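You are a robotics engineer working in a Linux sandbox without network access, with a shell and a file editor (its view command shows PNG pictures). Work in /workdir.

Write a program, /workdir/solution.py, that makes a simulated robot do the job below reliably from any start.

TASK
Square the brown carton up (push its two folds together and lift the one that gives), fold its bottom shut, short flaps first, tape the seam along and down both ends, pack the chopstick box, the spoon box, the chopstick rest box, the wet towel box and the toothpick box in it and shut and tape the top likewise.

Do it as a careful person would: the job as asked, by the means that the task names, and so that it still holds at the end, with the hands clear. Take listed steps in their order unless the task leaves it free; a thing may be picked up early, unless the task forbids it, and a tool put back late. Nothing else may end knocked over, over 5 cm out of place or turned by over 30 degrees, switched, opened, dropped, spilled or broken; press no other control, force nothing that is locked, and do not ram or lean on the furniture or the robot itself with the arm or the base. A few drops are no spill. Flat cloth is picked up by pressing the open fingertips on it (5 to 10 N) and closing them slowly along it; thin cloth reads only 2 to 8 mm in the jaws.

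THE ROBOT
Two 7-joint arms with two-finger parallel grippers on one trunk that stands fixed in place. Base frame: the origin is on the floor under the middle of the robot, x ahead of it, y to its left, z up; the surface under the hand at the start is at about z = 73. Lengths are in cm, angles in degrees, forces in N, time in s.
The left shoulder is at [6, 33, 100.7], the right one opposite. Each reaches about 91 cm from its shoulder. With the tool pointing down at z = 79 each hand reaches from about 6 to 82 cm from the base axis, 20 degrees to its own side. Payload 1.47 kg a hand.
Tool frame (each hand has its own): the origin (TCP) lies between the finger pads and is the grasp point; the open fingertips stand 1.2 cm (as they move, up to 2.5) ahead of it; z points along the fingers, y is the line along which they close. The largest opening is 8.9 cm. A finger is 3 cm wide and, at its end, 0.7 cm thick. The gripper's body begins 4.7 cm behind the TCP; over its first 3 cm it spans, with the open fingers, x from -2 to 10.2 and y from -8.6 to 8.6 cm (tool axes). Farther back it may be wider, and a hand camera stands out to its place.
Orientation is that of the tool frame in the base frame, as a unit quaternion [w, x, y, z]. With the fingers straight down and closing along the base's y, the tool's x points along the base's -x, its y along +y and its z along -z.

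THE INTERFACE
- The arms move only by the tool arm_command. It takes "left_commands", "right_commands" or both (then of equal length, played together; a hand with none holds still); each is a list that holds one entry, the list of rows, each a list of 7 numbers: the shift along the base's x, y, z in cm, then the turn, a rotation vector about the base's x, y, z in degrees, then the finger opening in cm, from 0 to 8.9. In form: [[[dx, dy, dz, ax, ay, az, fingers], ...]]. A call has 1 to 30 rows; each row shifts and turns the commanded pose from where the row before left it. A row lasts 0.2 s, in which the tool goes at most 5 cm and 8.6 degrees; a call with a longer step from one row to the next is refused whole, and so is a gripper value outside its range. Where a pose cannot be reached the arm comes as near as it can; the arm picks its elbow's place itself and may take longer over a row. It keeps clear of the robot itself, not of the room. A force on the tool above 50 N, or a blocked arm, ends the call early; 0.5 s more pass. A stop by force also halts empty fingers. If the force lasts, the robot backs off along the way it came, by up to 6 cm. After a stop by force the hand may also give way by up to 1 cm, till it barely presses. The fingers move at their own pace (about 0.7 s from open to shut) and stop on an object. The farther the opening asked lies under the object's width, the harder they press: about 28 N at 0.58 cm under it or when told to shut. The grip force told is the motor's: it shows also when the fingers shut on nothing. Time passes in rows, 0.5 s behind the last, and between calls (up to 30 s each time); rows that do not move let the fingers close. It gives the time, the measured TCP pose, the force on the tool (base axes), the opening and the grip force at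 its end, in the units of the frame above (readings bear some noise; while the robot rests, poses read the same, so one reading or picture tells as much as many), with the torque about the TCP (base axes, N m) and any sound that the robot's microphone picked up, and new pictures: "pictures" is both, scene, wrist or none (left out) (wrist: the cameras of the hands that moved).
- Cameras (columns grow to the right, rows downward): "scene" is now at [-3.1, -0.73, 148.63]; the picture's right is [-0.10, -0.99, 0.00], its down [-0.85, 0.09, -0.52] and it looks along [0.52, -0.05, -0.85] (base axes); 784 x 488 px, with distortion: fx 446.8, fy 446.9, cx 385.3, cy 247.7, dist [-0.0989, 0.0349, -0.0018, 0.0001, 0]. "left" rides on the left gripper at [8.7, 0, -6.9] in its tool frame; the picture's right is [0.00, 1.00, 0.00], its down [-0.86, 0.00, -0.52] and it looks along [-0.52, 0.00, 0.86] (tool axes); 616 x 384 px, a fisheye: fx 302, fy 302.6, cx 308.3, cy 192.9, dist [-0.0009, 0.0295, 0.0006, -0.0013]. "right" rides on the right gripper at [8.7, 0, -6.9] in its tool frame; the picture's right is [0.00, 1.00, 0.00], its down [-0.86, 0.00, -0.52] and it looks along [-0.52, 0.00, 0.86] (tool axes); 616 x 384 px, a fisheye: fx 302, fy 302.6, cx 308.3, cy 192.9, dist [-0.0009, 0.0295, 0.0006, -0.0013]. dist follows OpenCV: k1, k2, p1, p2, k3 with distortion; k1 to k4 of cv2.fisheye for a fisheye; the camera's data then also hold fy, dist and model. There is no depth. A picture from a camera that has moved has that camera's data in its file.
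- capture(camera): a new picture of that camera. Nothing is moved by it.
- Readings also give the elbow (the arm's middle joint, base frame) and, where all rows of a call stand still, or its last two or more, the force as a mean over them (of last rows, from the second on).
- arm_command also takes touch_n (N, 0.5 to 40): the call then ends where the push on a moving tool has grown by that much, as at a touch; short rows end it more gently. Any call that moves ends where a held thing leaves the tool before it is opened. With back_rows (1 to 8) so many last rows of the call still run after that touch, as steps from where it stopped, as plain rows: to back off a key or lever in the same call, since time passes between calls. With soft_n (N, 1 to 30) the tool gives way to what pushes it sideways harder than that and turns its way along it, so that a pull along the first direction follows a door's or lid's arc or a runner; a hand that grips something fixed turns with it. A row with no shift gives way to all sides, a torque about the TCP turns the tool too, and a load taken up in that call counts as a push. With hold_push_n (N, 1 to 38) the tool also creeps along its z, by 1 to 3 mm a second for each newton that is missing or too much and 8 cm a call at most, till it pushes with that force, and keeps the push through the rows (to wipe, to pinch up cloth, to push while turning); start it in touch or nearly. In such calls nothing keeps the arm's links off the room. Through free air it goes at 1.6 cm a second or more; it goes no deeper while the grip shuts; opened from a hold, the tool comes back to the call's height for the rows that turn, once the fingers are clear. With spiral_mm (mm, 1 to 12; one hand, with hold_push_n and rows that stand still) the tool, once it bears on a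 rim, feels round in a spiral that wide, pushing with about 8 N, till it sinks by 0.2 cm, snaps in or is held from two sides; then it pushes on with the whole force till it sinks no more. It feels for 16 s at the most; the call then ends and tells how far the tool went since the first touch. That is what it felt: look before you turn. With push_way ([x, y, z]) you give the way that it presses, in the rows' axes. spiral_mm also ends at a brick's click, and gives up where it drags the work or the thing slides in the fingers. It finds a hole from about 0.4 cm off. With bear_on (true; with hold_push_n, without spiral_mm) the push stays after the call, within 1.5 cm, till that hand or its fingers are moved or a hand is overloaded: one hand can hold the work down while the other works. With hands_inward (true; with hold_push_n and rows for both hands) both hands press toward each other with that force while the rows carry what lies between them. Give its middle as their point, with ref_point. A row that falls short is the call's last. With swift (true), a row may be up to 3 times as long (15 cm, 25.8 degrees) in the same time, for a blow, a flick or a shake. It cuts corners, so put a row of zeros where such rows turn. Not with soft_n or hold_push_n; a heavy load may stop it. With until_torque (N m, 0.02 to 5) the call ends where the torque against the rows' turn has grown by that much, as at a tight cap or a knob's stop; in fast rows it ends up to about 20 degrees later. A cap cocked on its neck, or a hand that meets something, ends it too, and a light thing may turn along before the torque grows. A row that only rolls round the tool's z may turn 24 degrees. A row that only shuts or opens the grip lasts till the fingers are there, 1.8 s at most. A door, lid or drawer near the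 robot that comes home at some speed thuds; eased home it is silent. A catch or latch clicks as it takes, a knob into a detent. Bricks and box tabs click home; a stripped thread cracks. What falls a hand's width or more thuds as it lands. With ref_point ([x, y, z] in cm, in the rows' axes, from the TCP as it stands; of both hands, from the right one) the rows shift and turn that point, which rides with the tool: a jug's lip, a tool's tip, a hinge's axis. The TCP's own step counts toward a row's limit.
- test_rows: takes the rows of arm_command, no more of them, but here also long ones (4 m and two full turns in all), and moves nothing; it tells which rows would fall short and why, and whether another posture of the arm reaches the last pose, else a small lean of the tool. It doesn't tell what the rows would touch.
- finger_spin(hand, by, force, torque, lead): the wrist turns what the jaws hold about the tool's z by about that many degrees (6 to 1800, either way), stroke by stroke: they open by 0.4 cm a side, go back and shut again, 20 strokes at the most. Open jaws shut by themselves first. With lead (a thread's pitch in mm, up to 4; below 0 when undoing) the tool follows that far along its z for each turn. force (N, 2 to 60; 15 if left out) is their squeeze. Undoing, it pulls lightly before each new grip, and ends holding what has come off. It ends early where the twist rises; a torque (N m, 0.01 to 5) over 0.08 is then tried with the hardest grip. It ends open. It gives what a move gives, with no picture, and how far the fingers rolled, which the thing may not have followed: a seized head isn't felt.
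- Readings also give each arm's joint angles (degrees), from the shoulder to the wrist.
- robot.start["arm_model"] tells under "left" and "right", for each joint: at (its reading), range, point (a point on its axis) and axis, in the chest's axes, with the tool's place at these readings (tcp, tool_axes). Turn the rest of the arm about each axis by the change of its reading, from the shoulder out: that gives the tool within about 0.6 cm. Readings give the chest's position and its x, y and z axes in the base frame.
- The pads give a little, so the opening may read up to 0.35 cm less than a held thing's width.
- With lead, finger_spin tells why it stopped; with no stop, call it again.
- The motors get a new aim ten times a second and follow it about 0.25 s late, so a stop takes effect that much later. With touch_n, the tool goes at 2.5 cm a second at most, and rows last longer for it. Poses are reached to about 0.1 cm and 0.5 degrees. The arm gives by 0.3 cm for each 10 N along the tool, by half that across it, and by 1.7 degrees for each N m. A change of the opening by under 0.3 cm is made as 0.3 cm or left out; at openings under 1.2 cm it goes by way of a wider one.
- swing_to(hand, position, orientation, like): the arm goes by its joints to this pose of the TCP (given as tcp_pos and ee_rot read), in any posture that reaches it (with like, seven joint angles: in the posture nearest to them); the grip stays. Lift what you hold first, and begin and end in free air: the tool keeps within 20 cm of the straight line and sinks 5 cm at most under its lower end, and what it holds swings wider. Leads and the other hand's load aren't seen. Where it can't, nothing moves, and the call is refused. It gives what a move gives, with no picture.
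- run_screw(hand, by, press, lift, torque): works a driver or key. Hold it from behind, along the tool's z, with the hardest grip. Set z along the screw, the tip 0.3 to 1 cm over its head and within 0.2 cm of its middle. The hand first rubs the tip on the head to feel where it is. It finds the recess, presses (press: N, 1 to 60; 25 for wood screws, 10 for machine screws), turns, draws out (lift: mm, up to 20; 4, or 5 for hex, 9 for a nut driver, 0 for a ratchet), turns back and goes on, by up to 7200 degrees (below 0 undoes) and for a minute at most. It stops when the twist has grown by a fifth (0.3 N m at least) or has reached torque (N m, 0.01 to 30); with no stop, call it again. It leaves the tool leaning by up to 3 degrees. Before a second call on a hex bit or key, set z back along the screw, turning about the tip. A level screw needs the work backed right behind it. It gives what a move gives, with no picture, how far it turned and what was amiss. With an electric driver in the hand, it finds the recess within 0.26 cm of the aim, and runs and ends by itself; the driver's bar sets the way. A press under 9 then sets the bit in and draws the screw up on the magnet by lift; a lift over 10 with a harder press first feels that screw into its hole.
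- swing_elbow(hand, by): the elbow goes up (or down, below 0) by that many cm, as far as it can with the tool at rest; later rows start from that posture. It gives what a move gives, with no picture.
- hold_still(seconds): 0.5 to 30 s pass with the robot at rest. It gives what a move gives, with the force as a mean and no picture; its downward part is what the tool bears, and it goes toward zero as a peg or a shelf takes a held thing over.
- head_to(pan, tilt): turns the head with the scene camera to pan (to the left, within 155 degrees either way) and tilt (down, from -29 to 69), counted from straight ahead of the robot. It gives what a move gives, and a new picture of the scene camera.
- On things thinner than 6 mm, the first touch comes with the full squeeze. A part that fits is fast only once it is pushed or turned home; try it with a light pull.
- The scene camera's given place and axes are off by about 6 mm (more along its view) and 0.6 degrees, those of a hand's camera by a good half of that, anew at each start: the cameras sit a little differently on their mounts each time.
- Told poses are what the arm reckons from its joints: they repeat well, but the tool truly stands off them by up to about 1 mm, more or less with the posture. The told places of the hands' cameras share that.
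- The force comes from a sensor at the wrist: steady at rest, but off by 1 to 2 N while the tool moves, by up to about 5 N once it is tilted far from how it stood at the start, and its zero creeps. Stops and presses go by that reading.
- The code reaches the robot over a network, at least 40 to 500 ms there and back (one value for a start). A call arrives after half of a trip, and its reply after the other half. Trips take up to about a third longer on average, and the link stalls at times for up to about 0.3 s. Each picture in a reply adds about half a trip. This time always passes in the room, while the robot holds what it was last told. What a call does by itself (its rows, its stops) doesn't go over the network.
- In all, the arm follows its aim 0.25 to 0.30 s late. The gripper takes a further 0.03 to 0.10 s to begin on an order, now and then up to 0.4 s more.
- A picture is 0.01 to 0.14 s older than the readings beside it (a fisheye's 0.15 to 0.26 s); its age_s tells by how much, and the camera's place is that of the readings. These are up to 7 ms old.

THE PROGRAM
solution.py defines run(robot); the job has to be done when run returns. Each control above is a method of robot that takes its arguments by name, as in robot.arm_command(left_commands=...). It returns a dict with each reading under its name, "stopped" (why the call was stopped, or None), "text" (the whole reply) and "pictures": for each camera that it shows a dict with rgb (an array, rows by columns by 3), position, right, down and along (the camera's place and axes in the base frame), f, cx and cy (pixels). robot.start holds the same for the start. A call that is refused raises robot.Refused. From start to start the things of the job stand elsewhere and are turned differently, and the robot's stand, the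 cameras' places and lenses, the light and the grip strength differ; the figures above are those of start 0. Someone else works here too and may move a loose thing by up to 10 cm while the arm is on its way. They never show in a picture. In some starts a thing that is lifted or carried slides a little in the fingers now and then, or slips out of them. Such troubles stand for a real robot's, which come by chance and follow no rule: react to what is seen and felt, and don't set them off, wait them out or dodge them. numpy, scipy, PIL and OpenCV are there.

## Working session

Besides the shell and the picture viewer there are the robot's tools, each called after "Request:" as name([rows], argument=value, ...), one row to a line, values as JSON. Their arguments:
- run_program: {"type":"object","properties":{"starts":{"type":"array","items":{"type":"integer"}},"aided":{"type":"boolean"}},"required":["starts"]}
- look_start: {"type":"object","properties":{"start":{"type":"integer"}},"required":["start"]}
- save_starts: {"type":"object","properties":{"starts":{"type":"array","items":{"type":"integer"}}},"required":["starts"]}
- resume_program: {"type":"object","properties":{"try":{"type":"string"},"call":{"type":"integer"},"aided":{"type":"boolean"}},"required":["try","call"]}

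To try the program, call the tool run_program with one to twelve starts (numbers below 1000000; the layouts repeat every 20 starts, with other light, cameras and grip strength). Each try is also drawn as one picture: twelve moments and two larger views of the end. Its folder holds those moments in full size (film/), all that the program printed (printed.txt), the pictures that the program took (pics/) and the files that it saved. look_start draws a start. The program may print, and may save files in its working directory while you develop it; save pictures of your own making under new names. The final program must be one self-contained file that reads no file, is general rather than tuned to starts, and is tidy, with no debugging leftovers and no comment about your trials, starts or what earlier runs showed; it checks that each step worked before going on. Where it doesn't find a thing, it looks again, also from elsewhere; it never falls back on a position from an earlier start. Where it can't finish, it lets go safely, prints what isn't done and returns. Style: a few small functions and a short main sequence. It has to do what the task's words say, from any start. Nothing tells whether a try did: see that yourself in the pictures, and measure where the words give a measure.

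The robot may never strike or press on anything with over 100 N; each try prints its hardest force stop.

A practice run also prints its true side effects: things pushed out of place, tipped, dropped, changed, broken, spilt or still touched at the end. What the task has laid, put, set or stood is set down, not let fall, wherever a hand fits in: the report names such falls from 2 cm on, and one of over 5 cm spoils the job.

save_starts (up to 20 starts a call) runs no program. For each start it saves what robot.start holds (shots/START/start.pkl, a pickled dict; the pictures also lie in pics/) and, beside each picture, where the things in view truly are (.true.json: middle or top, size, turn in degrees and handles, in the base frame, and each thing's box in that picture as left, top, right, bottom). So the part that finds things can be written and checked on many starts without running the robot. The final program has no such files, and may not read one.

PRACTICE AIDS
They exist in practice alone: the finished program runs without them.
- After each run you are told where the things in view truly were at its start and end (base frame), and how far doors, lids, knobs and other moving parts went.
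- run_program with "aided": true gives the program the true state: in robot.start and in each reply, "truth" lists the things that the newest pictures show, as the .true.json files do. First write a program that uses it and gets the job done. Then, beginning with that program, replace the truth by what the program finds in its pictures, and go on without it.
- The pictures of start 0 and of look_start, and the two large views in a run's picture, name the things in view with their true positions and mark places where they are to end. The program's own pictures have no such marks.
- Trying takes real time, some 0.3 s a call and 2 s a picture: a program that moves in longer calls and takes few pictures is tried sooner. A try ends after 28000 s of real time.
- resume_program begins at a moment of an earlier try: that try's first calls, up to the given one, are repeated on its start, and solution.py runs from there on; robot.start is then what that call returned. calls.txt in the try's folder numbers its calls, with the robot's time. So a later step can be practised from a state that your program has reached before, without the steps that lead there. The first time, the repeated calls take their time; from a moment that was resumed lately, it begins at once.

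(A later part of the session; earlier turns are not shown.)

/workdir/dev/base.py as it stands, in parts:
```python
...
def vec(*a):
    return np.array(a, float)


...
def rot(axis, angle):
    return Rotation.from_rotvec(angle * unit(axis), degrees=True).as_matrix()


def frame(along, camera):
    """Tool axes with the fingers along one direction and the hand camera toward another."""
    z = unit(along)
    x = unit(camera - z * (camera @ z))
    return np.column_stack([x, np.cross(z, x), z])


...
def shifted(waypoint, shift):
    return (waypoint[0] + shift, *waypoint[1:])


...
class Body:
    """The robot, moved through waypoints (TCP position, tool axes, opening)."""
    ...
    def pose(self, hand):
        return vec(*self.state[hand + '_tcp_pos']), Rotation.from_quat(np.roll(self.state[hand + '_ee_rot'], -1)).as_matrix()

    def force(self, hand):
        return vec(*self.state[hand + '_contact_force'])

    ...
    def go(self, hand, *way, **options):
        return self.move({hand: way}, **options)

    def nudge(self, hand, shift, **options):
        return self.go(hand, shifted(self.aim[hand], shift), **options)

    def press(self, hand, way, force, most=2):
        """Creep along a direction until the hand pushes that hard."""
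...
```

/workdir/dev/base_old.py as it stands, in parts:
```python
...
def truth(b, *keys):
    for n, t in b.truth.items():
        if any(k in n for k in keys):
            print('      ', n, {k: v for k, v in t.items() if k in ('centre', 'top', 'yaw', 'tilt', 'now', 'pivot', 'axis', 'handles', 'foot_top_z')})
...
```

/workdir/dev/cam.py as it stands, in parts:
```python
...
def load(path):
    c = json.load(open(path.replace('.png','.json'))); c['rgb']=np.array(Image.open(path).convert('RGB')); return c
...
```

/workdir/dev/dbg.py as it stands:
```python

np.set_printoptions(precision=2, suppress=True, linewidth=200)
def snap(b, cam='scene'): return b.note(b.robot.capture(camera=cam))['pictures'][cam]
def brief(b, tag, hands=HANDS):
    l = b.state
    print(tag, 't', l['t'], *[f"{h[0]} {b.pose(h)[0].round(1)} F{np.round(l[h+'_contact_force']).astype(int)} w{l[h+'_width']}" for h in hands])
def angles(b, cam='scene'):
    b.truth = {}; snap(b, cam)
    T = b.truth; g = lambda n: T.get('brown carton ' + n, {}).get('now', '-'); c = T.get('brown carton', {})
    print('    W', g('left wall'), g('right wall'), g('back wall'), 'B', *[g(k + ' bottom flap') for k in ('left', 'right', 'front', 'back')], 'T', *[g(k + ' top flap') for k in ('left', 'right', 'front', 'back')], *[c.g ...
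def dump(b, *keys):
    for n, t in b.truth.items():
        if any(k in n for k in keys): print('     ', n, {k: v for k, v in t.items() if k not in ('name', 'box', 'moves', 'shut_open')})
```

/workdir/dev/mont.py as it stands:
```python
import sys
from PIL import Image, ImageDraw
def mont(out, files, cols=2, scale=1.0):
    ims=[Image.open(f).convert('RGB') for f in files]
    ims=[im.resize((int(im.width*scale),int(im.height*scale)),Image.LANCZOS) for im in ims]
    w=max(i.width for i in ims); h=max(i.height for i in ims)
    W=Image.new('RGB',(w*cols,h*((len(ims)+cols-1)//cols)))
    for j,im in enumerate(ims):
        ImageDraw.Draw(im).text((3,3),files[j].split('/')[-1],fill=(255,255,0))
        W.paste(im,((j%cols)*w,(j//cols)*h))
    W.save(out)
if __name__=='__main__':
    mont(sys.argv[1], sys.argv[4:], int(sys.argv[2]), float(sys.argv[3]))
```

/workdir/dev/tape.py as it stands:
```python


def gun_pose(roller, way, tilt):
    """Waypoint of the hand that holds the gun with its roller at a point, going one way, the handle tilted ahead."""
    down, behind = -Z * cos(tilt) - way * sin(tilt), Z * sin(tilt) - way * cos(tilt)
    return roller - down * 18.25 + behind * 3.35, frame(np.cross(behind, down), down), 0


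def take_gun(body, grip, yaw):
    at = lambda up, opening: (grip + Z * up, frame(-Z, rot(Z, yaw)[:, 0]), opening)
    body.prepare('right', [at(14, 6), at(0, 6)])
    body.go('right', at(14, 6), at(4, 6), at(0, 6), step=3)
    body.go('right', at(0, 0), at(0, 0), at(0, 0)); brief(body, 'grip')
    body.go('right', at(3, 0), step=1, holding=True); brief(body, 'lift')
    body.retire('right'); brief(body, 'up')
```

View /workdir/v/a.png

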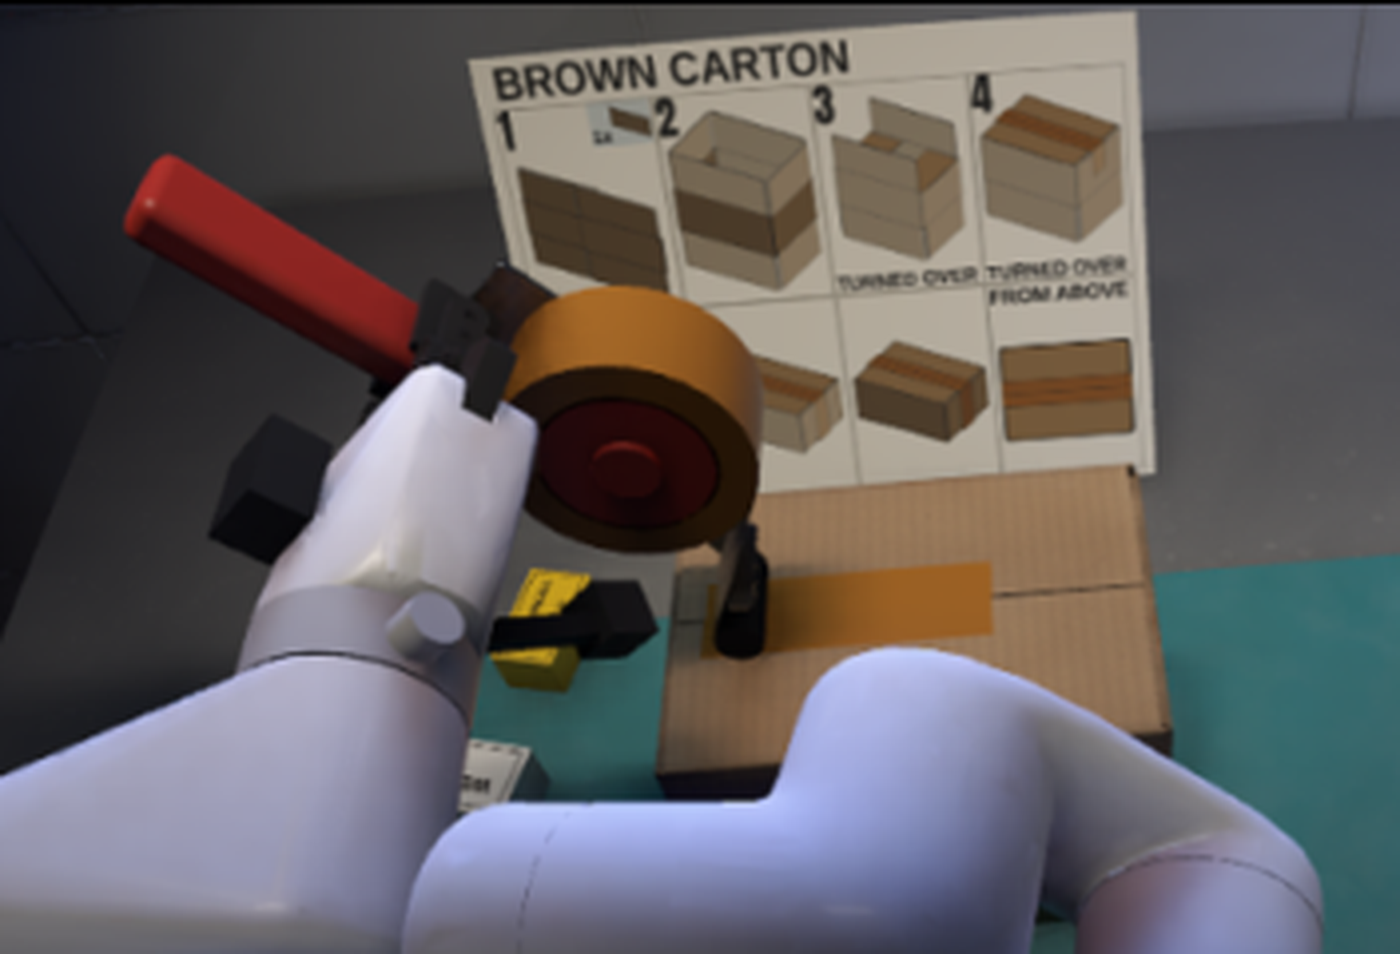

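```bash
cd /workdir; cat > dev/m.py <<'EOF'
def run(robot):
    b = Body(robot); b.aim = {'left': (*b.aim['left'][:2], 8), 'right': (*b.aim['right'][:2], 0)}
    top = vec(44.5, 5.2, 92.5)
    at = lambda l, z, tilt=0: gun_pose(top + Y * l + Z * z, Y, tilt)
    def log(tag, pic=True):
        l = b.state; p, R = b.pose('right'); roller = p + R[:, 0] * 18.25 - np.cross(R[:, 0], R[:, 2]) * 3.35 - top
        print(tag, roller.round(1), 'F', l['right_contact_force'], 'T', l['right_torque'][0], [x for x in l['text'].split('\n') if 'sound' in x or 'hear' in x])
        if pic: snap(b, 'left'); snap(b); print('    ', b.truth['brown carton']['centre'], [n for n in b.truth if 'tape' in n])
    b.go('left', shifted(b.aim['left'], Y * 10 + Z * 5), (vec(50, 35, 104), rot(Z, -15) @ b.aim['left'][1], 8.9))
    b.go('right', at(5, 1.1, 5), step=1); log(5, 0)
    b.go('right', at(12, 1.1, 5), step=1); log(12)
    b.go('right', at(15, 1.1, 5), step=.7); log(15, 0)
    b.go('right', at(18, 1.1, 5), step=.7); log(18)
    for t in (-15, -30, -45, -55):
        b.go('right', at(18, 1.1 + max(0, -t - 20) * .1, t), turn=3); log(t, t in (-30, -55))
    b.go('right', at(19, 10, -55), step=1); log('up')
    b.go('right', at(10, 14, -20)); log('away')
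EOF
cat dev/base.py dev/dbg.py dev/flip.py dev/fold.py dev/tape.py dev/m.py > solution.py
```

```text
(no output)
```

Request:
resume_program(try="019_start0", call=139, aided=true)

```text
start 0: the program ran to its end; ended at 273 s after 23 calls; force stops 0; side effects: ware gun is still touched; picture: runs/020_start0/film.png
truly, at the start (base frame, cm): brown carton middle [43.6, 10.6, 74.0], turned -90.0 degrees; chopstick box middle [47.3, -44.5, 75.3], turned 166.0 degrees; brown carton inside top [39.1, 10.6, 82.6], turned -90.0 degrees; spoon box middle [32.3, 33.6, 75.6], turned -88.0 degrees; chopstick rest box middle [40.3, 33.1, 75.3], turned -93.0 degrees; wet towel box middle [48.4, 36.8, 75.6], turned 74.0 degrees; toothpick box middle [59.9, 30.8, 75.4], turned -14.0 degrees; brown carton back bottom flap middle [34.2, -6.4, 75.0], turned to 0.0 degrees (shut 90.0, open 0.0); brown carton back wall middle [43.5, -6.4, 75.0], turned to 178.0 degrees (shut 90.0, open 0.0); teal prep board middle [44.1, 1.1, 73.4], turned -90.0 degrees; brown carton back top flap middle [52.9, -6.4, 75.0], turned to 0.0 degrees (shut 90.0, open 0.0); brown carton left wall middle [43.6, 14.1, 74.7], turned to 2.0 degrees (shut 90.0, open 0.0); brown carton left bottom flap middle [34.6, 14.1, 74.7], turned to 0.0 degrees (shut 90.0, open 0.0); brown carton front bottom flap middle [34.2, 10.6, 74.0], turned to 0.0 degrees (shut 90.0, open 0.0); brown carton left top flap middle [52.6, 14.1, 74.7], turned to 0.0 degrees (shut 90.0, open 0.0); red tape gun middle [43.9, -28.4, 76.7], turned 0.0 degrees
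truly, at the end (base frame, cm): brown carton middle [35.8, 4.7, 87.4], turned -90.0 degrees; chopstick box middle [47.3, -44.5, 75.3], turned 166.0 degrees; brown carton inside top [44.5, 4.6, 91.9], turned -90.0 degrees; spoon box middle [32.3, 33.6, 75.6], turned -88.0 degrees; chopstick rest box middle [40.3, 33.1, 75.3], turned -93.0 degrees; wet towel box middle [48.4, 36.8, 75.6], turned 74.0 degrees; toothpick box middle [59.9, 30.9, 75.4], turned -14.0 degrees; red tape gun middle [44.6, 6.1, 119.5], turned 90.0 degrees; brown carton left wall middle [44.6, 16.7, 87.4], turned to 89.6 degrees (shut 90.0, open 0.0); brown carton left bottom flap middle [44.5, 12.4, 92.1], turned to 89.7 degrees (shut 90.0, open 0.0); brown carton back bottom flap middle [48.9, 4.5, 92.6], turned to 88.7 degrees (shut 90.0, open 0.0); brown carton front bottom flap middle [40.1, 4.6, 92.6], turned to 88.8 degrees (shut 90.0, open 0.0); brown carton left top flap middle [44.6, 16.7, 78.5], turned to 0.0 degrees (shut 90.0, open 0.0); brown carton right bottom flap middle [44.5, -3.3, 92.1], turned to 89.7 degrees (shut 90.0, open 0.0); brown carton back wall middle [53.2, 4.4, 87.4], turned to 90.4 degrees (shut 90.0, open 0.0); brown carton right wall middle [44.4, -7.6, 87.4], turned to 89.6 degrees (shut 90.0, open 0.0)
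truly, parts that move: brown carton back bottom flap turns from 90 (shut) to 0 (open) degrees: 0 at the start, 0 to 90.3 on the way, 88.7 at the end; brown carton back wall turns from 90 (shut) to 0 (open) degrees: 178 at the start, 90.3 to 178 on the way, 90.4 at the end; brown carton back top flap turns from 90 (shut) to 0 (open) degrees: 0 at the start, 0 to 1 on the way, 1 at the end; brown carton left wall turns from 90 (shut) to 0 (open) degrees: 2 at the start, 2 to 89.7 on the way, 89.6 at the end; brown carton left bottom flap turns from 90 (shut) to 0 (open) degrees: 0 at the start, 0 to 90 on the way, 89.7 at the end; brown carton front bottom flap turns from 90 (shut) to 0 (open) degrees: 0 at the start, 0 to 90.3 on the way, 88.8 at the end; brown carton left top flap turns from 90 (shut) to 0 (open) degrees: 0 at the start, 0 to 0 on the way, 0 at the end; brown carton right bottom flap turns from 90 (shut) to 0 (open) degrees: 89.6 at the start, 89.6 to 90 on the way, 89.7 at the end
5 [-0.   5.   1.4] F [0.8, -2.6, 7.2] T 0.09 ['heard: rip, rip']
12 [-0.2 12.5  1. ] F [1.4, 1.5, -0.5] T 0.68 ['heard: rip']
     [35.8, 4.7, 87.4] ['red tape gun']
15 [-0.  14.9  1.1] F [1.2, -1.8, -3.2] T 0.1 []
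18 [ 0.  17.9  1. ] F [1.0, -1.5, -3.1] T 0.11 []
     [35.8, 4.7, 87.4] ['red tape gun']
-15 [ 0.  17.9  1.1] F [1.2, -1.4, -3.0] T 0.0 []
-30 [-0.1 18.   2.1] F [1.4, -1.4, -3.2] T -0.06 []
     [35.8, 4.7, 87.4] ['red tape gun']
-45 [ 0.1 18.   3.6] F [1.4, -1.4, -2.8] T -0.13 []
-55 [ 0.1 18.   3.8] F [1.4, -1.2, -3.1] T -0.14 []
     [35.8, 4.7, 87.4] ['red tape gun']
up [ 0.1 19.   9.3] F [1.1, -1.5, -3.5] T -0.14 ['heard: snap']
     [35.8, 4.7, 87.4] ['red tape gun']
away [ 0.2  9.2 14.3] F [1.5, -1.3, -3.6] T 0.03 []
     [35.8, 4.7, 87.4] ['red tape gun']
```

```bash
cd /workdir; python3 dev/mont.py v/a.png 3 .85 $(ls runs/020_start0/pics/*_left.png | tail -6) $(ls runs/020_start0/pics/*_scene.png | tail -3)
```

```text
(no output)
```

View /workdir/v/a.png

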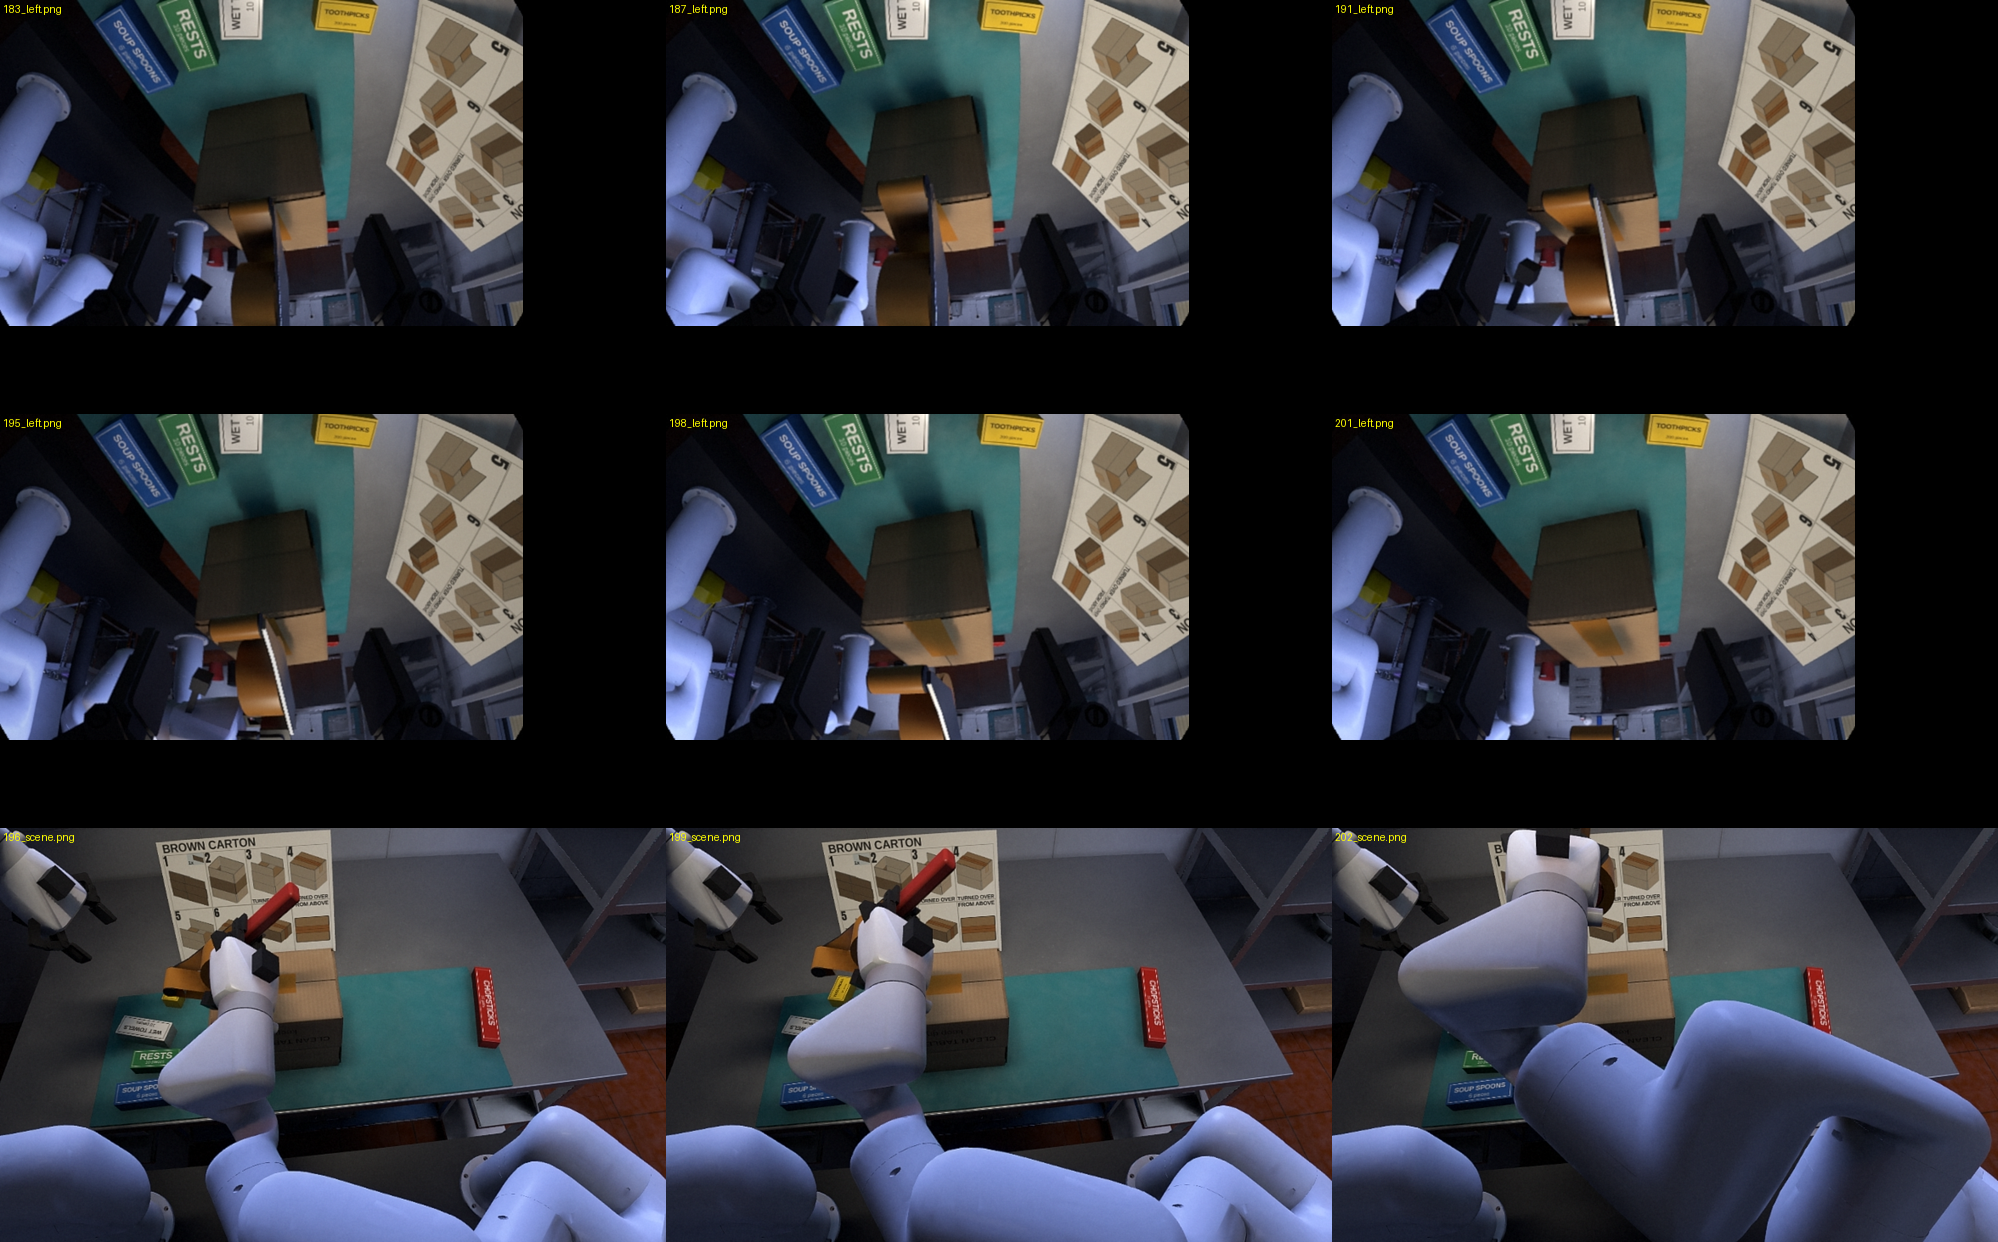

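```bash
cd /workdir; tail -2 runs/020_start0/calls.txt; cat > dev/m.py <<'EOF'
def run(robot):
    b = Body(robot); b.aim = {'left': (*b.aim['left'][:2], 8.9), 'right': (*b.aim['right'][:2], 0)}
    top = vec(44.5, 4.6, 92.5)
    at = lambda l, z, tilt=0, w=0: gun_pose(top + Y * l + Z * z + X * w, Y, tilt)
    def log(tag):
        l = b.state; p, R = b.pose('right'); roller = p + R[:, 0] * 18.25 - np.cross(R[:, 0], R[:, 2]) * 3.35 - top
        print(tag, roller.round(2), 'F', l['right_contact_force'], 'T', l['right_torque'][0], [x for x in l['text'].split('\n') if 'hear' in x])
    b.go('right', at(-11, 6, 0, 5.5), at(-11, 1.6, 0, 5.5)); log('above')
    for k, l in enumerate(range(-9, 11, 2)):
        b.go('right', at(l, 1.5 - .04 * k, 0, 5.5), step=.7); log(l)
    for z in (2, 3, 4, 5, 6, 8):
        b.go('right', at(9, z, 0, 5.5), step=1); log(z)
    print([k for k in b.state if 'hear' in k or 'sound' in k])
    snap(b)
    b.go('right', at(-17, 8, 0, -4), at(-15, -6, 0, -4), at(-13.9, -6, 0, -4), step=3); log('wall')
    for k in range(1, 4):
        b.go('right', at(-13.9 + .8 * k, -6 + 1.7 * k, 0, -4), step=.5); log(k); angles(b)
    b.go('right', at(-20, 0, 0, -4)); log('off')
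    b.go('right', at(-45, 10, 0, 8))
    b.go('left', (vec(44, 20, 118), frame(-Z, X), 8.9), (vec(44.5, -14, 110), frame(-Z, -Y), 8.9)); snap(b, 'left'); snap(b)
EOF
cat dev/base.py dev/dbg.py dev/flip.py dev/fold.py dev/tape.py dev/m.py > solution.py
```

```text
161 272.5 s capture
162 272.9 s capture
```

Request:
resume_program(try="020_start0", call=162, aided=true)

```text
start 0: the program ran to its end; ended at 319 s after 31 calls; force stops 0; side effects: none; picture: runs/021_start0/film.png
truly, at the start (base frame, cm): brown carton middle [43.6, 10.6, 74.0], turned -90.0 degrees; chopstick box middle [47.3, -44.5, 75.3], turned 166.0 degrees; brown carton inside top [39.1, 10.6, 82.6], turned -90.0 degrees; spoon box middle [32.3, 33.6, 75.6], turned -88.0 degrees; chopstick rest box middle [40.3, 33.1, 75.3], turned -93.0 degrees; wet towel box middle [48.4, 36.8, 75.6], turned 74.0 degrees; toothpick box middle [59.9, 30.8, 75.4], turned -14.0 degrees; brown carton back bottom flap middle [34.2, -6.4, 75.0], turned to 0.0 degrees (shut 90.0, open 0.0); brown carton back wall middle [43.5, -6.4, 75.0], turned to 178.0 degrees (shut 90.0, open 0.0); teal prep board middle [44.1, 1.1, 73.4], turned -90.0 degrees; brown carton back top flap middle [52.9, -6.4, 75.0], turned to 0.0 degrees (shut 90.0, open 0.0); brown carton left wall middle [43.6, 14.1, 74.7], turned to 2.0 degrees (shut 90.0, open 0.0); brown carton left bottom flap middle [34.6, 14.1, 74.7], turned to 0.0 degrees (shut 90.0, open 0.0); brown carton front bottom flap middle [34.2, 10.6, 74.0], turned to 0.0 degrees (shut 90.0, open 0.0); brown carton left top flap middle [52.6, 14.1, 74.7], turned to 0.0 degrees (shut 90.0, open 0.0); red tape gun middle [43.9, -28.4, 76.7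], turned 0.0 degrees
truly, at the end (base frame, cm): brown carton middle [35.9, 6.3, 87.4], turned -93.0 degrees; chopstick box middle [47.3, -44.5, 75.3], turned 166.0 degrees; brown carton inside top [44.6, 5.9, 91.9], turned -93.0 degrees; spoon box middle [32.3, 33.6, 75.6], turned -88.0 degrees; chopstick rest box middle [40.3, 33.1, 75.3], turned -93.0 degrees; wet towel box middle [48.4, 36.8, 75.6], turned 74.0 degrees; toothpick box middle [59.9, 30.9, 75.4], turned -14.0 degrees; brown carton right bottom flap middle [44.2, -2.0, 92.1], turned to 89.7 degrees (shut 90.0, open 0.0); brown carton right wall middle [44.0, -6.4, 87.4], turned to 89.6 degrees (shut 90.0, open 0.0); brown carton back bottom flap middle [48.9, 5.5, 92.6], turned to 88.7 degrees (shut 90.0, open 0.0); brown carton front bottom flap middle [40.2, 6.1, 92.6], turned to 88.7 degrees (shut 90.0, open 0.0); brown carton back wall middle [53.3, 5.3, 87.4], turned to 90.4 degrees (shut 90.0, open 0.0); brown carton right top flap middle [43.9, -6.3, 78.5], turned to 0.8 degrees (shut 90.0, open 0.0); brown carton left bottom flap middle [45.0, 13.7, 92.1], turned to 89.7 degrees (shut 90.0, open 0.0); red tape gun middle [38.3, -36.0, 78.9], turned 78.0 degrees; brown carton back top flap middle [53.2, 5.3, 78.1], turned to 0.9 degrees (shut 90.0, open 0.0)
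truly, parts that move: brown carton back bottom flap turns from 90 (shut) to 0 (open) degrees: 0 at the start, 0 to 88.7 on the way, 88.7 at the end; brown carton back wall turns from 90 (shut) to 0 (open) degrees: 178 at the start, 90.3 to 178 on the way, 90.4 at the end; brown carton back top flap turns from 90 (shut) to 0 (open) degrees: 0 at the start, 0 to 0.9 on the way, 0.9 at the end; brown carton left wall turns from 90 (shut) to 0 (open) degrees: 2 at the start, 2 to 89.6 on the way, 89.6 at the end; brown carton left bottom flap turns from 90 (shut) to 0 (open) degrees: 0 at the start, 0 to 89.7 on the way, 89.7 at the end; brown carton front bottom flap turns from 90 (shut) to 0 (open) degrees: 0 at the start, 0 to 88.8 on the way, 88.7 at the end; brown carton left top flap turns from 90 (shut) to 0 (open) degrees: 0 at the start, 0 to 0 on the way, 0 at the end; brown carton right bottom flap turns from 90 (shut) to 0 (open) degrees: 89.7 at the start, 89.7 to 89.7 on the way, 89.7 at the end
above [  5.43 -11.01   1.64] F [1.1, -1.3, -2.8] T 0.08 []
-9 [ 5.49 -8.96  1.45] F [1.4, -1.5, -3.4] T 0.08 []
-7 [ 5.4  -6.95  1.37] F [1.5, -1.4, -3.4] T 0.09 []
-5 [ 5.52 -4.91  1.4 ] F [1.2, -1.6, -3.4] T 0.09 []
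-3 [ 5.46 -2.89  1.39] F [1.3, -1.7, -3.2] T 0.09 []
-1 [ 5.39 -0.89  1.36] F [1.4, -1.5, -2.2] T 0.1 []
1 [5.45 1.15 1.36] F [1.6, -1.7, -1.0] T 0.18 []
3 [5.45 3.13 1.34] F [1.4, -1.9, 0.2] T 0.18 []
5 [5.4  5.11 1.34] F [1.3, -2.3, 3.1] T 0.16 []
7 [5.37 7.13 1.34] F [1.6, -2.3, 3.7] T 0.17 []
9 [5.37 9.14 1.34] F [1.3, -2.8, 2.8] T 0.15 []
2 [5.43 9.16 1.88] F [1.3, -1.4, -3.4] T 0.08 []
3 [5.41 9.12 3.07] F [1.1, -1.5, -3.6] T 0.09 []
4 [5.41 9.13 4.01] F [1.1, -1.2, -3.8] T 0.09 []
5 [5.44 9.17 5.05] F [1.1, -1.2, -3.5] T 0.09 []
6 [5.44 9.14 6.03] F [1.1, -1.4, -3.7] T 0.07 []
8 [5.46 9.11 8.02] F [1.1, -1.2, -3.8] T 0.09 []
[]
  STOP stopped in row 13 (right hand): the held thing left the tool; the commanded pose is now the measured one
wall [ -3.96 -13.83  -6.06] F [1.2, -1.4, 0.8] T 0.0 []
1 [ -4.01 -13.1   -4.31] F [1.7, -1.5, 0.7] T 0.0 []
    W 89.6 89.6 90.4 B 89.7 89.7 88.7 88.7 T 0.0 0.8 1.0 - [35.9, 6.3, 87.4] -93.0 90
2 [ -4.02 -12.28  -2.63] F [1.2, -1.7, 0.5] T 0.01 []
    W 89.6 89.6 90.4 B 89.7 89.7 88.7 88.7 T 0.0 0.8 1.0 - [35.9, 6.3, 87.4] -93.0 90
3 [ -3.98 -11.47  -0.95] F [1.1, -1.4, 0.5] T 0.01 []
    W 89.6 89.6 90.4 B 89.7 89.7 88.7 88.7 T 0.0 0.8 - - [35.9, 6.3, 87.4] -93.0 90
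off [ -4.08 -19.96  -0.08] F [0.9, -1.5, 0.8] T -0.01 []
```

```bash
cd /workdir; ls runs/021_start0/pics/; python3 dev/mont.py v/a.png 2 1.1 $(ls runs/021_start0/pics/*.png | tail -6 | sed -n '1p;2p;5p;6p')
```

```text
205_scene.json
205_scene.png
224_scene.json
224_scene.png
228_scene.json
228_scene.png
230_scene.json
230_scene.png
232_scene.json
232_scene.png
236_left.json
236_left.png
237_scene.json
237_scene.png
```

View /workdir/v/a.png

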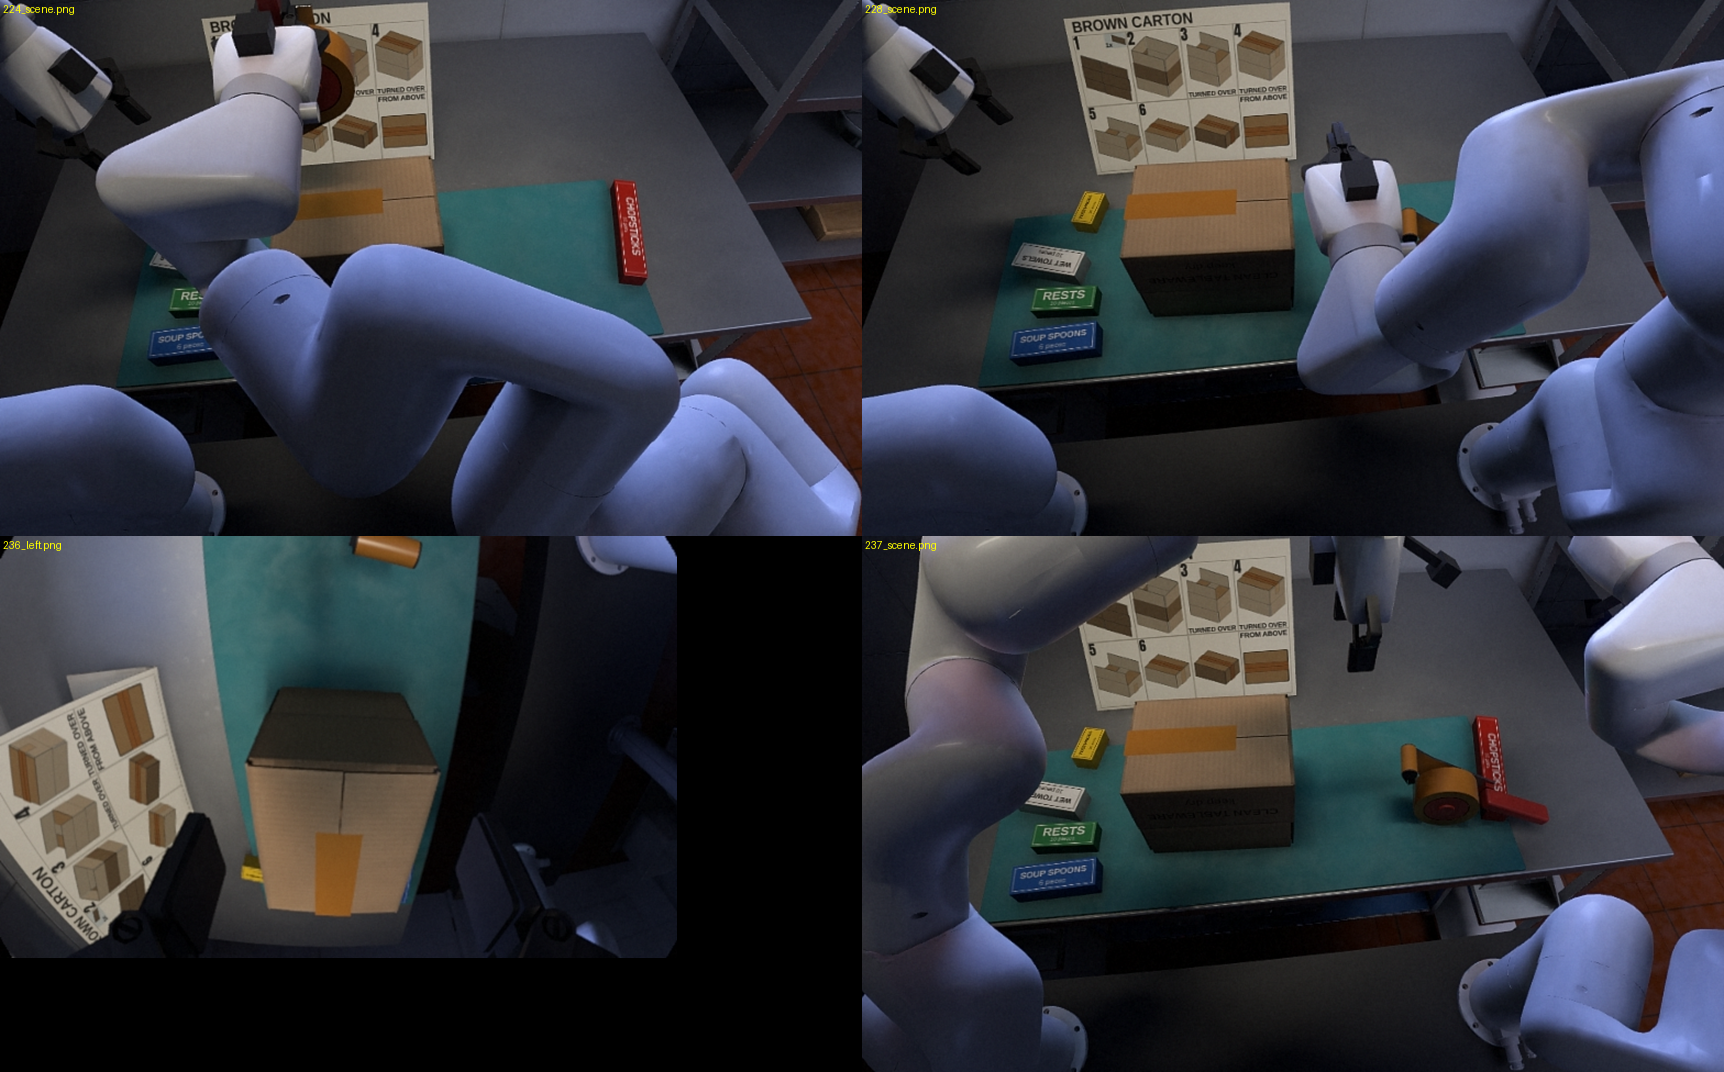

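```bash
cd /workdir; cat > dev/m.py <<'EOF'
def run(robot):
    b = Body(robot); b.aim = {'left': (*b.aim['left'][:2], 8), 'right': (*b.aim['right'][:2], 0)}
    top = vec(44.6, 5.1, 92.5)
    at = lambda l, z, tilt=0, w=0: gun_pose(top + Y * l + Z * z + X * w, Y, tilt)
    f0 = b.force('right')
    def log(tag):
        l = b.state; p, R = b.pose('right'); roller = p + R[:, 0] * 18.25 - np.cross(R[:, 0], R[:, 2]) * 3.35 - top
        print(tag, roller[1:].round(1), 'F', (b.force('right') - f0)[1:].round(1), l['left_contact_force'][2], *[x for x in l['text'].split('\n') if 'hear' in x])
    b.press('left', -Z, 22)
    b.go('right', at(-14.5, -9), at(-13.45, -9), step=1); log('w')
    for l, z in ((-13.45, -7.5), (-13.45, -6), (-13.1, -6), (-13.1, -4.5), (-13.1, -3), (-12.7, -3), (-12.7, -1.5), (-12.7, 0), (-12.5, .6), (-12, .95), (-11, 1.05), (-9, 1.1), (-7, 1.15), (-5, 1.2), (-3, 1.25), (-1, 1.3), (0, 1.35)):
        b.go('right', at(l, z), step=.5); log((l, z))
    for z in (2, 3, 4, 5, 6, 8, 10):
        b.go('right', at(0, z), step=1); log(z)
    print([k for k in b.state if not k.startswith(('left', 'right'))])
    b.go('right', at(-45, 12, 0, 8), step=3); snap(b)
    b.nudge('left', Z * 3, step=1)
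    b.go('left', (vec(44, 20, 118), frame(-Z, X), 8.9), (vec(44.5, -14, 110), frame(-Z, -Y), 8.9)); snap(b, 'left'); angles(b)
EOF
cat dev/base.py dev/dbg.py dev/flip.py dev/fold.py dev/tape.py dev/m.py > solution.py
```

```text
(no output)
```

Request:
resume_program(try="018_start0", call=113, aided=true)

```text
start 0: the program ran to its end; ended at 263 s after 32 calls; force stops 0; side effects: ware gun is still touched; picture: runs/022_start0/film.png
truly, at the start (base frame, cm): brown carton middle [43.6, 10.6, 74.0], turned -90.0 degrees; chopstick box middle [47.3, -44.5, 75.3], turned 166.0 degrees; brown carton inside top [39.1, 10.6, 82.6], turned -90.0 degrees; spoon box middle [32.3, 33.6, 75.6], turned -88.0 degrees; chopstick rest box middle [40.3, 33.1, 75.3], turned -93.0 degrees; wet towel box middle [48.4, 36.8, 75.6], turned 74.0 degrees; toothpick box middle [59.9, 30.8, 75.4], turned -14.0 degrees; brown carton back bottom flap middle [34.2, -6.4, 75.0], turned to 0.0 degrees (shut 90.0, open 0.0); brown carton back wall middle [43.5, -6.4, 75.0], turned to 178.0 degrees (shut 90.0, open 0.0); teal prep board middle [44.1, 1.1, 73.4], turned -90.0 degrees; brown carton back top flap middle [52.9, -6.4, 75.0], turned to 0.0 degrees (shut 90.0, open 0.0); brown carton left wall middle [43.6, 14.1, 74.7], turned to 2.0 degrees (shut 90.0, open 0.0); brown carton left bottom flap middle [34.6, 14.1, 74.7], turned to 0.0 degrees (shut 90.0, open 0.0); brown carton front bottom flap middle [34.2, 10.6, 74.0], turned to 0.0 degrees (shut 90.0, open 0.0); brown carton left top flap middle [52.6, 14.1, 74.7], turned to 0.0 degrees (shut 90.0, open 0.0); red tape gun middle [43.9, -28.4, 76.7], turned 0.0 degrees
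truly, at the end (base frame, cm): brown carton middle [35.6, 5.3, 87.4], turned -90.0 degrees; chopstick box middle [47.3, -44.5, 75.3], turned 166.0 degrees; brown carton inside top [44.3, 5.2, 91.9], turned -90.0 degrees; spoon box middle [32.3, 33.6, 75.6], turned -88.0 degrees; chopstick rest box middle [40.3, 33.1, 75.3], turned -93.0 degrees; wet towel box middle [48.4, 36.8, 75.6], turned 74.0 degrees; toothpick box middle [59.9, 30.9, 75.4], turned -14.0 degrees; red tape gun middle [52.9, -44.8, 118.3], turned 12.0 degrees; brown carton right bottom flap middle [44.2, -2.7, 92.1], turned to 90.0 degrees (shut 90.0, open 0.0); brown carton right wall middle [44.2, -7.0, 87.4], turned to 89.8 degrees (shut 90.0, open 0.0); brown carton back bottom flap middle [48.7, 5.1, 92.5], turned to 90.3 degrees (shut 90.0, open 0.0); brown carton front bottom flap middle [39.9, 5.2, 92.5], turned to 90.3 degrees (shut 90.0, open 0.0); brown carton back wall middle [53.0, 5.1, 87.4], turned to 90.2 degrees (shut 90.0, open 0.0); brown carton right top flap middle [44.2, -7.0, 78.5], turned to -0.0 degrees (shut 90.0, open 0.0); brown carton left bottom flap middle [44.4, 13.0, 92.1], turned to 90.0 degrees (shut 90.0, open 0.0); brown carton back top flap middle [53.0, 5.1, 78.1], turned to -0.3 degrees (shut 90.0, open 0.0)
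truly, parts that move: brown carton back bottom flap turns from 90 (shut) to 0 (open) degrees: 0 at the start, 0 to 90.3 on the way, 90.3 at the end; brown carton back wall turns from 90 (shut) to 0 (open) degrees: 178 at the start, 90.1 to 178 on the way, 90.2 at the end; brown carton back top flap turns from 90 (shut) to 0 (open) degrees: 0 at the start, -0.3 to 0 on the way, -0.3 at the end; brown carton left wall turns from 90 (shut) to 0 (open) degrees: 2 at the start, 2 to 89.9 on the way, 89.8 at the end; brown carton left bottom flap turns from 90 (shut) to 0 (open) degrees: 0 at the start, 0 to 90 on the way, 90 at the end; brown carton front bottom flap turns from 90 (shut) to 0 (open) degrees: 0 at the start, 0 to 90.3 on the way, 90.3 at the end; brown carton left top flap turns from 90 (shut) to 0 (open) degrees: 0 at the start, 0 to 0 on the way, 0 at the end; brown carton right bottom flap turns from 90 (shut) to 0 (open) degrees: 90 at the start, 90 to 90 on the way, 90 at the end
w [-13.6  -9. ] F [-1.8  0. ] 20.3
(-13.45, -7.5) [-13.5  -7.6] F [-2.  -0.2] 20.2
(-13.45, -6) [-13.5  -6. ] F [-1.4 -0.2] 20.0
(-13.1, -6) [-13.5  -6.1] F [-3.2 -0.1] 19.9
(-13.1, -4.5) [-13.5  -4.6] F [-2.8 -0.7] 20.2
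(-13.1, -3) [-13.4  -3.1] F [-3.3  0. ] 19.8
(-12.7, -3) [-13.3  -3.2] F [-4.9  0.5] 20.2
(-12.7, -1.5) [-13.3  -1.7] F [-4.7 -0.3] 20.0 heard: rip
(-12.7, 0) [-13.3  -0.2] F [-5.   0.2] 19.9
(-12.5, 0.6) [-12.8   0.7] F [-3.6  3.3] 19.8
(-12, 0.95) [-12.4   1. ] F [-3.9  2. ] 19.9
(-11, 1.05) [-11.9   1.2] F [-7.   5.8] 19.8
(-9, 1.1) [-10.1   1.4] F [-8.6 11.6] 19.6 heard: rip
(-7, 1.15) [-8.2  1.6] F [-8.5 12.6] 19.6
(-5, 1.2) [-4.7  1.5] F [-0.8  6.9] 19.6 heard: snap, rip
(-3, 1.25) [-2.8  1.5] F [-0.7  6.6] 19.6 heard: rip
(-1, 1.3) [-0.8  1.5] F [-0.4  7. ] 19.8 heard: rip
(0, 1.35) [0.2 1.5] F [-0.7  6.6] 19.4 heard: rip
2 [0.1 1.9] F [ 0.1 -0.2] 19.8
3 [0.1 3. ] F [ 0.2 -0.2] 19.7
4 [0.1 4. ] F [ 0.3 -0.4] 19.7
5 [0.1 4.9] F [ 0.3 -0.3] 19.7
6 [0.1 6. ] F [ 0.  -0.3] 19.5
8 [0.1 8. ] F [ 0.  -0.2] 19.6
10 [ 0.1 10. ] F [ 0.  -0.3] 19.7
['stopped', 'text', 't', 'chest position', 'chest axes', 'head pan, tilt', 'stops so far', 'taken', 'truth', 'pictures', 'arm_model', 'heard']
  STOP stopped in row 3 (left hand): the held thing left the tool; the commanded pose is now the measured one
    W - 89.8 90.2 B 90.0 90.0 90.3 90.3 T - -0.0 - -0.3 [35.6, 5.3, 87.4] -90.0 90
```

```bash
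cd /workdir; python3 dev/mont.py v/a.png 2 1.2 $(ls runs/022_start0/pics/*.png | tail -3 | head -2); cat runs/022_start0/calls.txt | sed -n '114,135p'
```

```text
114 216.4 s arm_command
115 217.9 s arm_command
116 219.3 s arm_command
117 220.4 s arm_command
118 221.8 s arm_command
119 223.3 s arm_command
120 224.3 s arm_command
121 225.7 s arm_command
122 227.2 s arm_command
123 228.4 s arm_command
124 229.6 s arm_command
125 231.0 s arm_command
126 232.9 s arm_command
127 234.7 s arm_command
128 236.5 s arm_command
129 238.3 s arm_command
130 240.2 s arm_command
131 241.6 s arm_command
132 242.8 s arm_command
133 243.8 s arm_command
134 244.8 s arm_command
135 245.8 s arm_command
```

View /workdir/v/a.png

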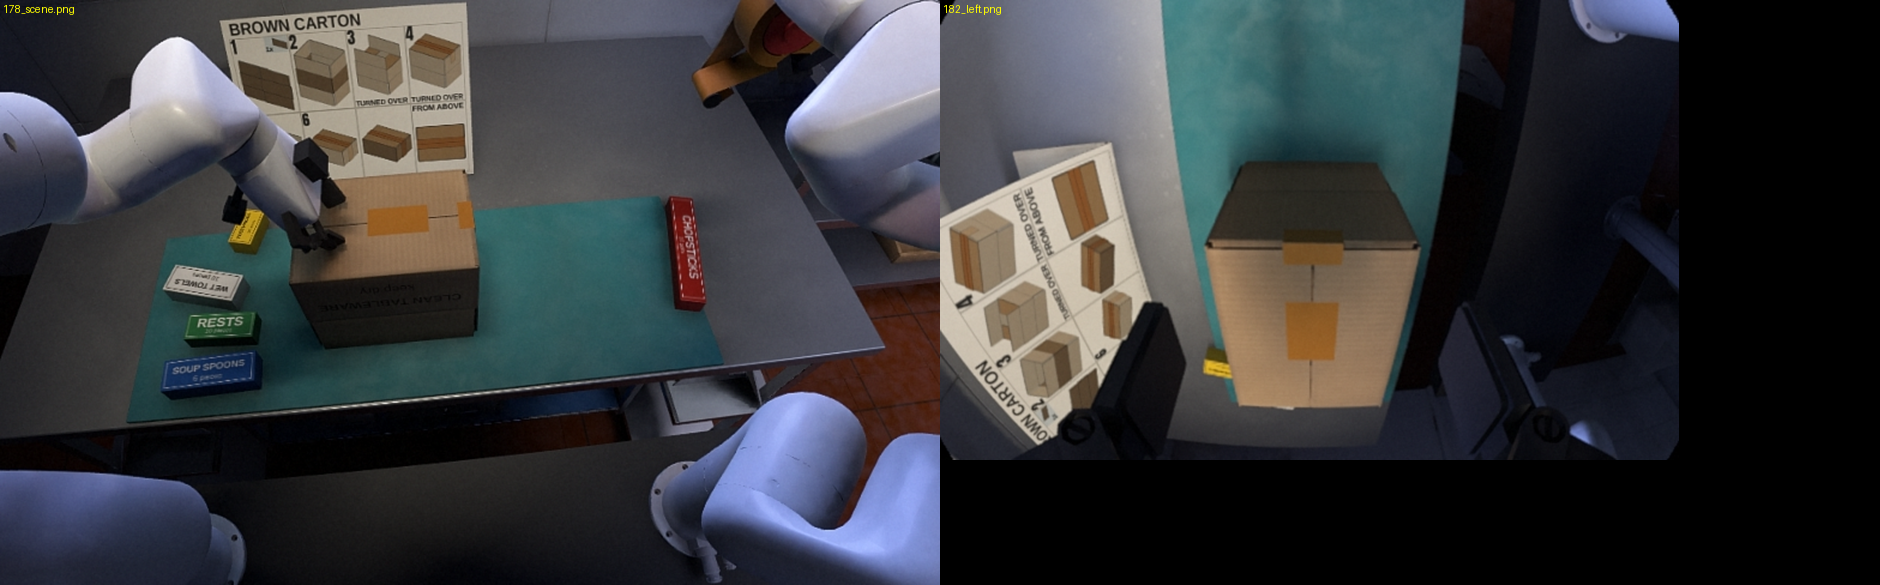

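```bash
cd /workdir; python3 - <<'EOF'
import json,glob,pickle
import numpy as np
for s in range(20):
    T={}
    for f in sorted(glob.glob(f'shots/{s}/pics/*.true.json')):
        d=json.load(open(f)); d=d if isinstance(d,list) else d.get('things',d)
        for t in d: T[t['name']]=t
    g=lambda n:T.get(n,{}).get('centre')
    c=np.array(g('brown carton'))
    rel=lambda n:(np.array(g(n))-c)[:2].round().astype(int).tolist() if g(n) else None
    print(s,c[:2],'gun',rel('red tape gun'),T['red tape gun']['yaw'],*[f"{n[:5]}{rel(n)}{int(T[n]['yaw'])}" if n in T else n[:5]+'-' for n in('chopstick box','spoon box','chopstick rest box','wet towel box','toothpick box')])
st=pickle.load(open('shots/0/start.pkl','rb')); m=st['arm_model']['right']; print(np.round(m['point'],1).tolist(),np.round(m['axis'],2).tolist(),m['tcp'],m['at'])
EOF
```

```text
0 [43.6 10.6] gun [0, -39] 0.0 chops[4, -55]166 spoon[-11, 23]-88 chops[-3, 22]-93 wet t[5, 26]74 tooth[16, 20]-14
1 [65.5 10.5] gun [0, -39] 0.0 chops[5, -55]146 spoon[-11, 23]-88 chops[-3, 22]-93 wet t[5, 23]-89 tooth[13, 27]-168Traceback (most recent call last):
  File "<stdin>", line 11, in <module>
KeyError: 'red tape gun'
```

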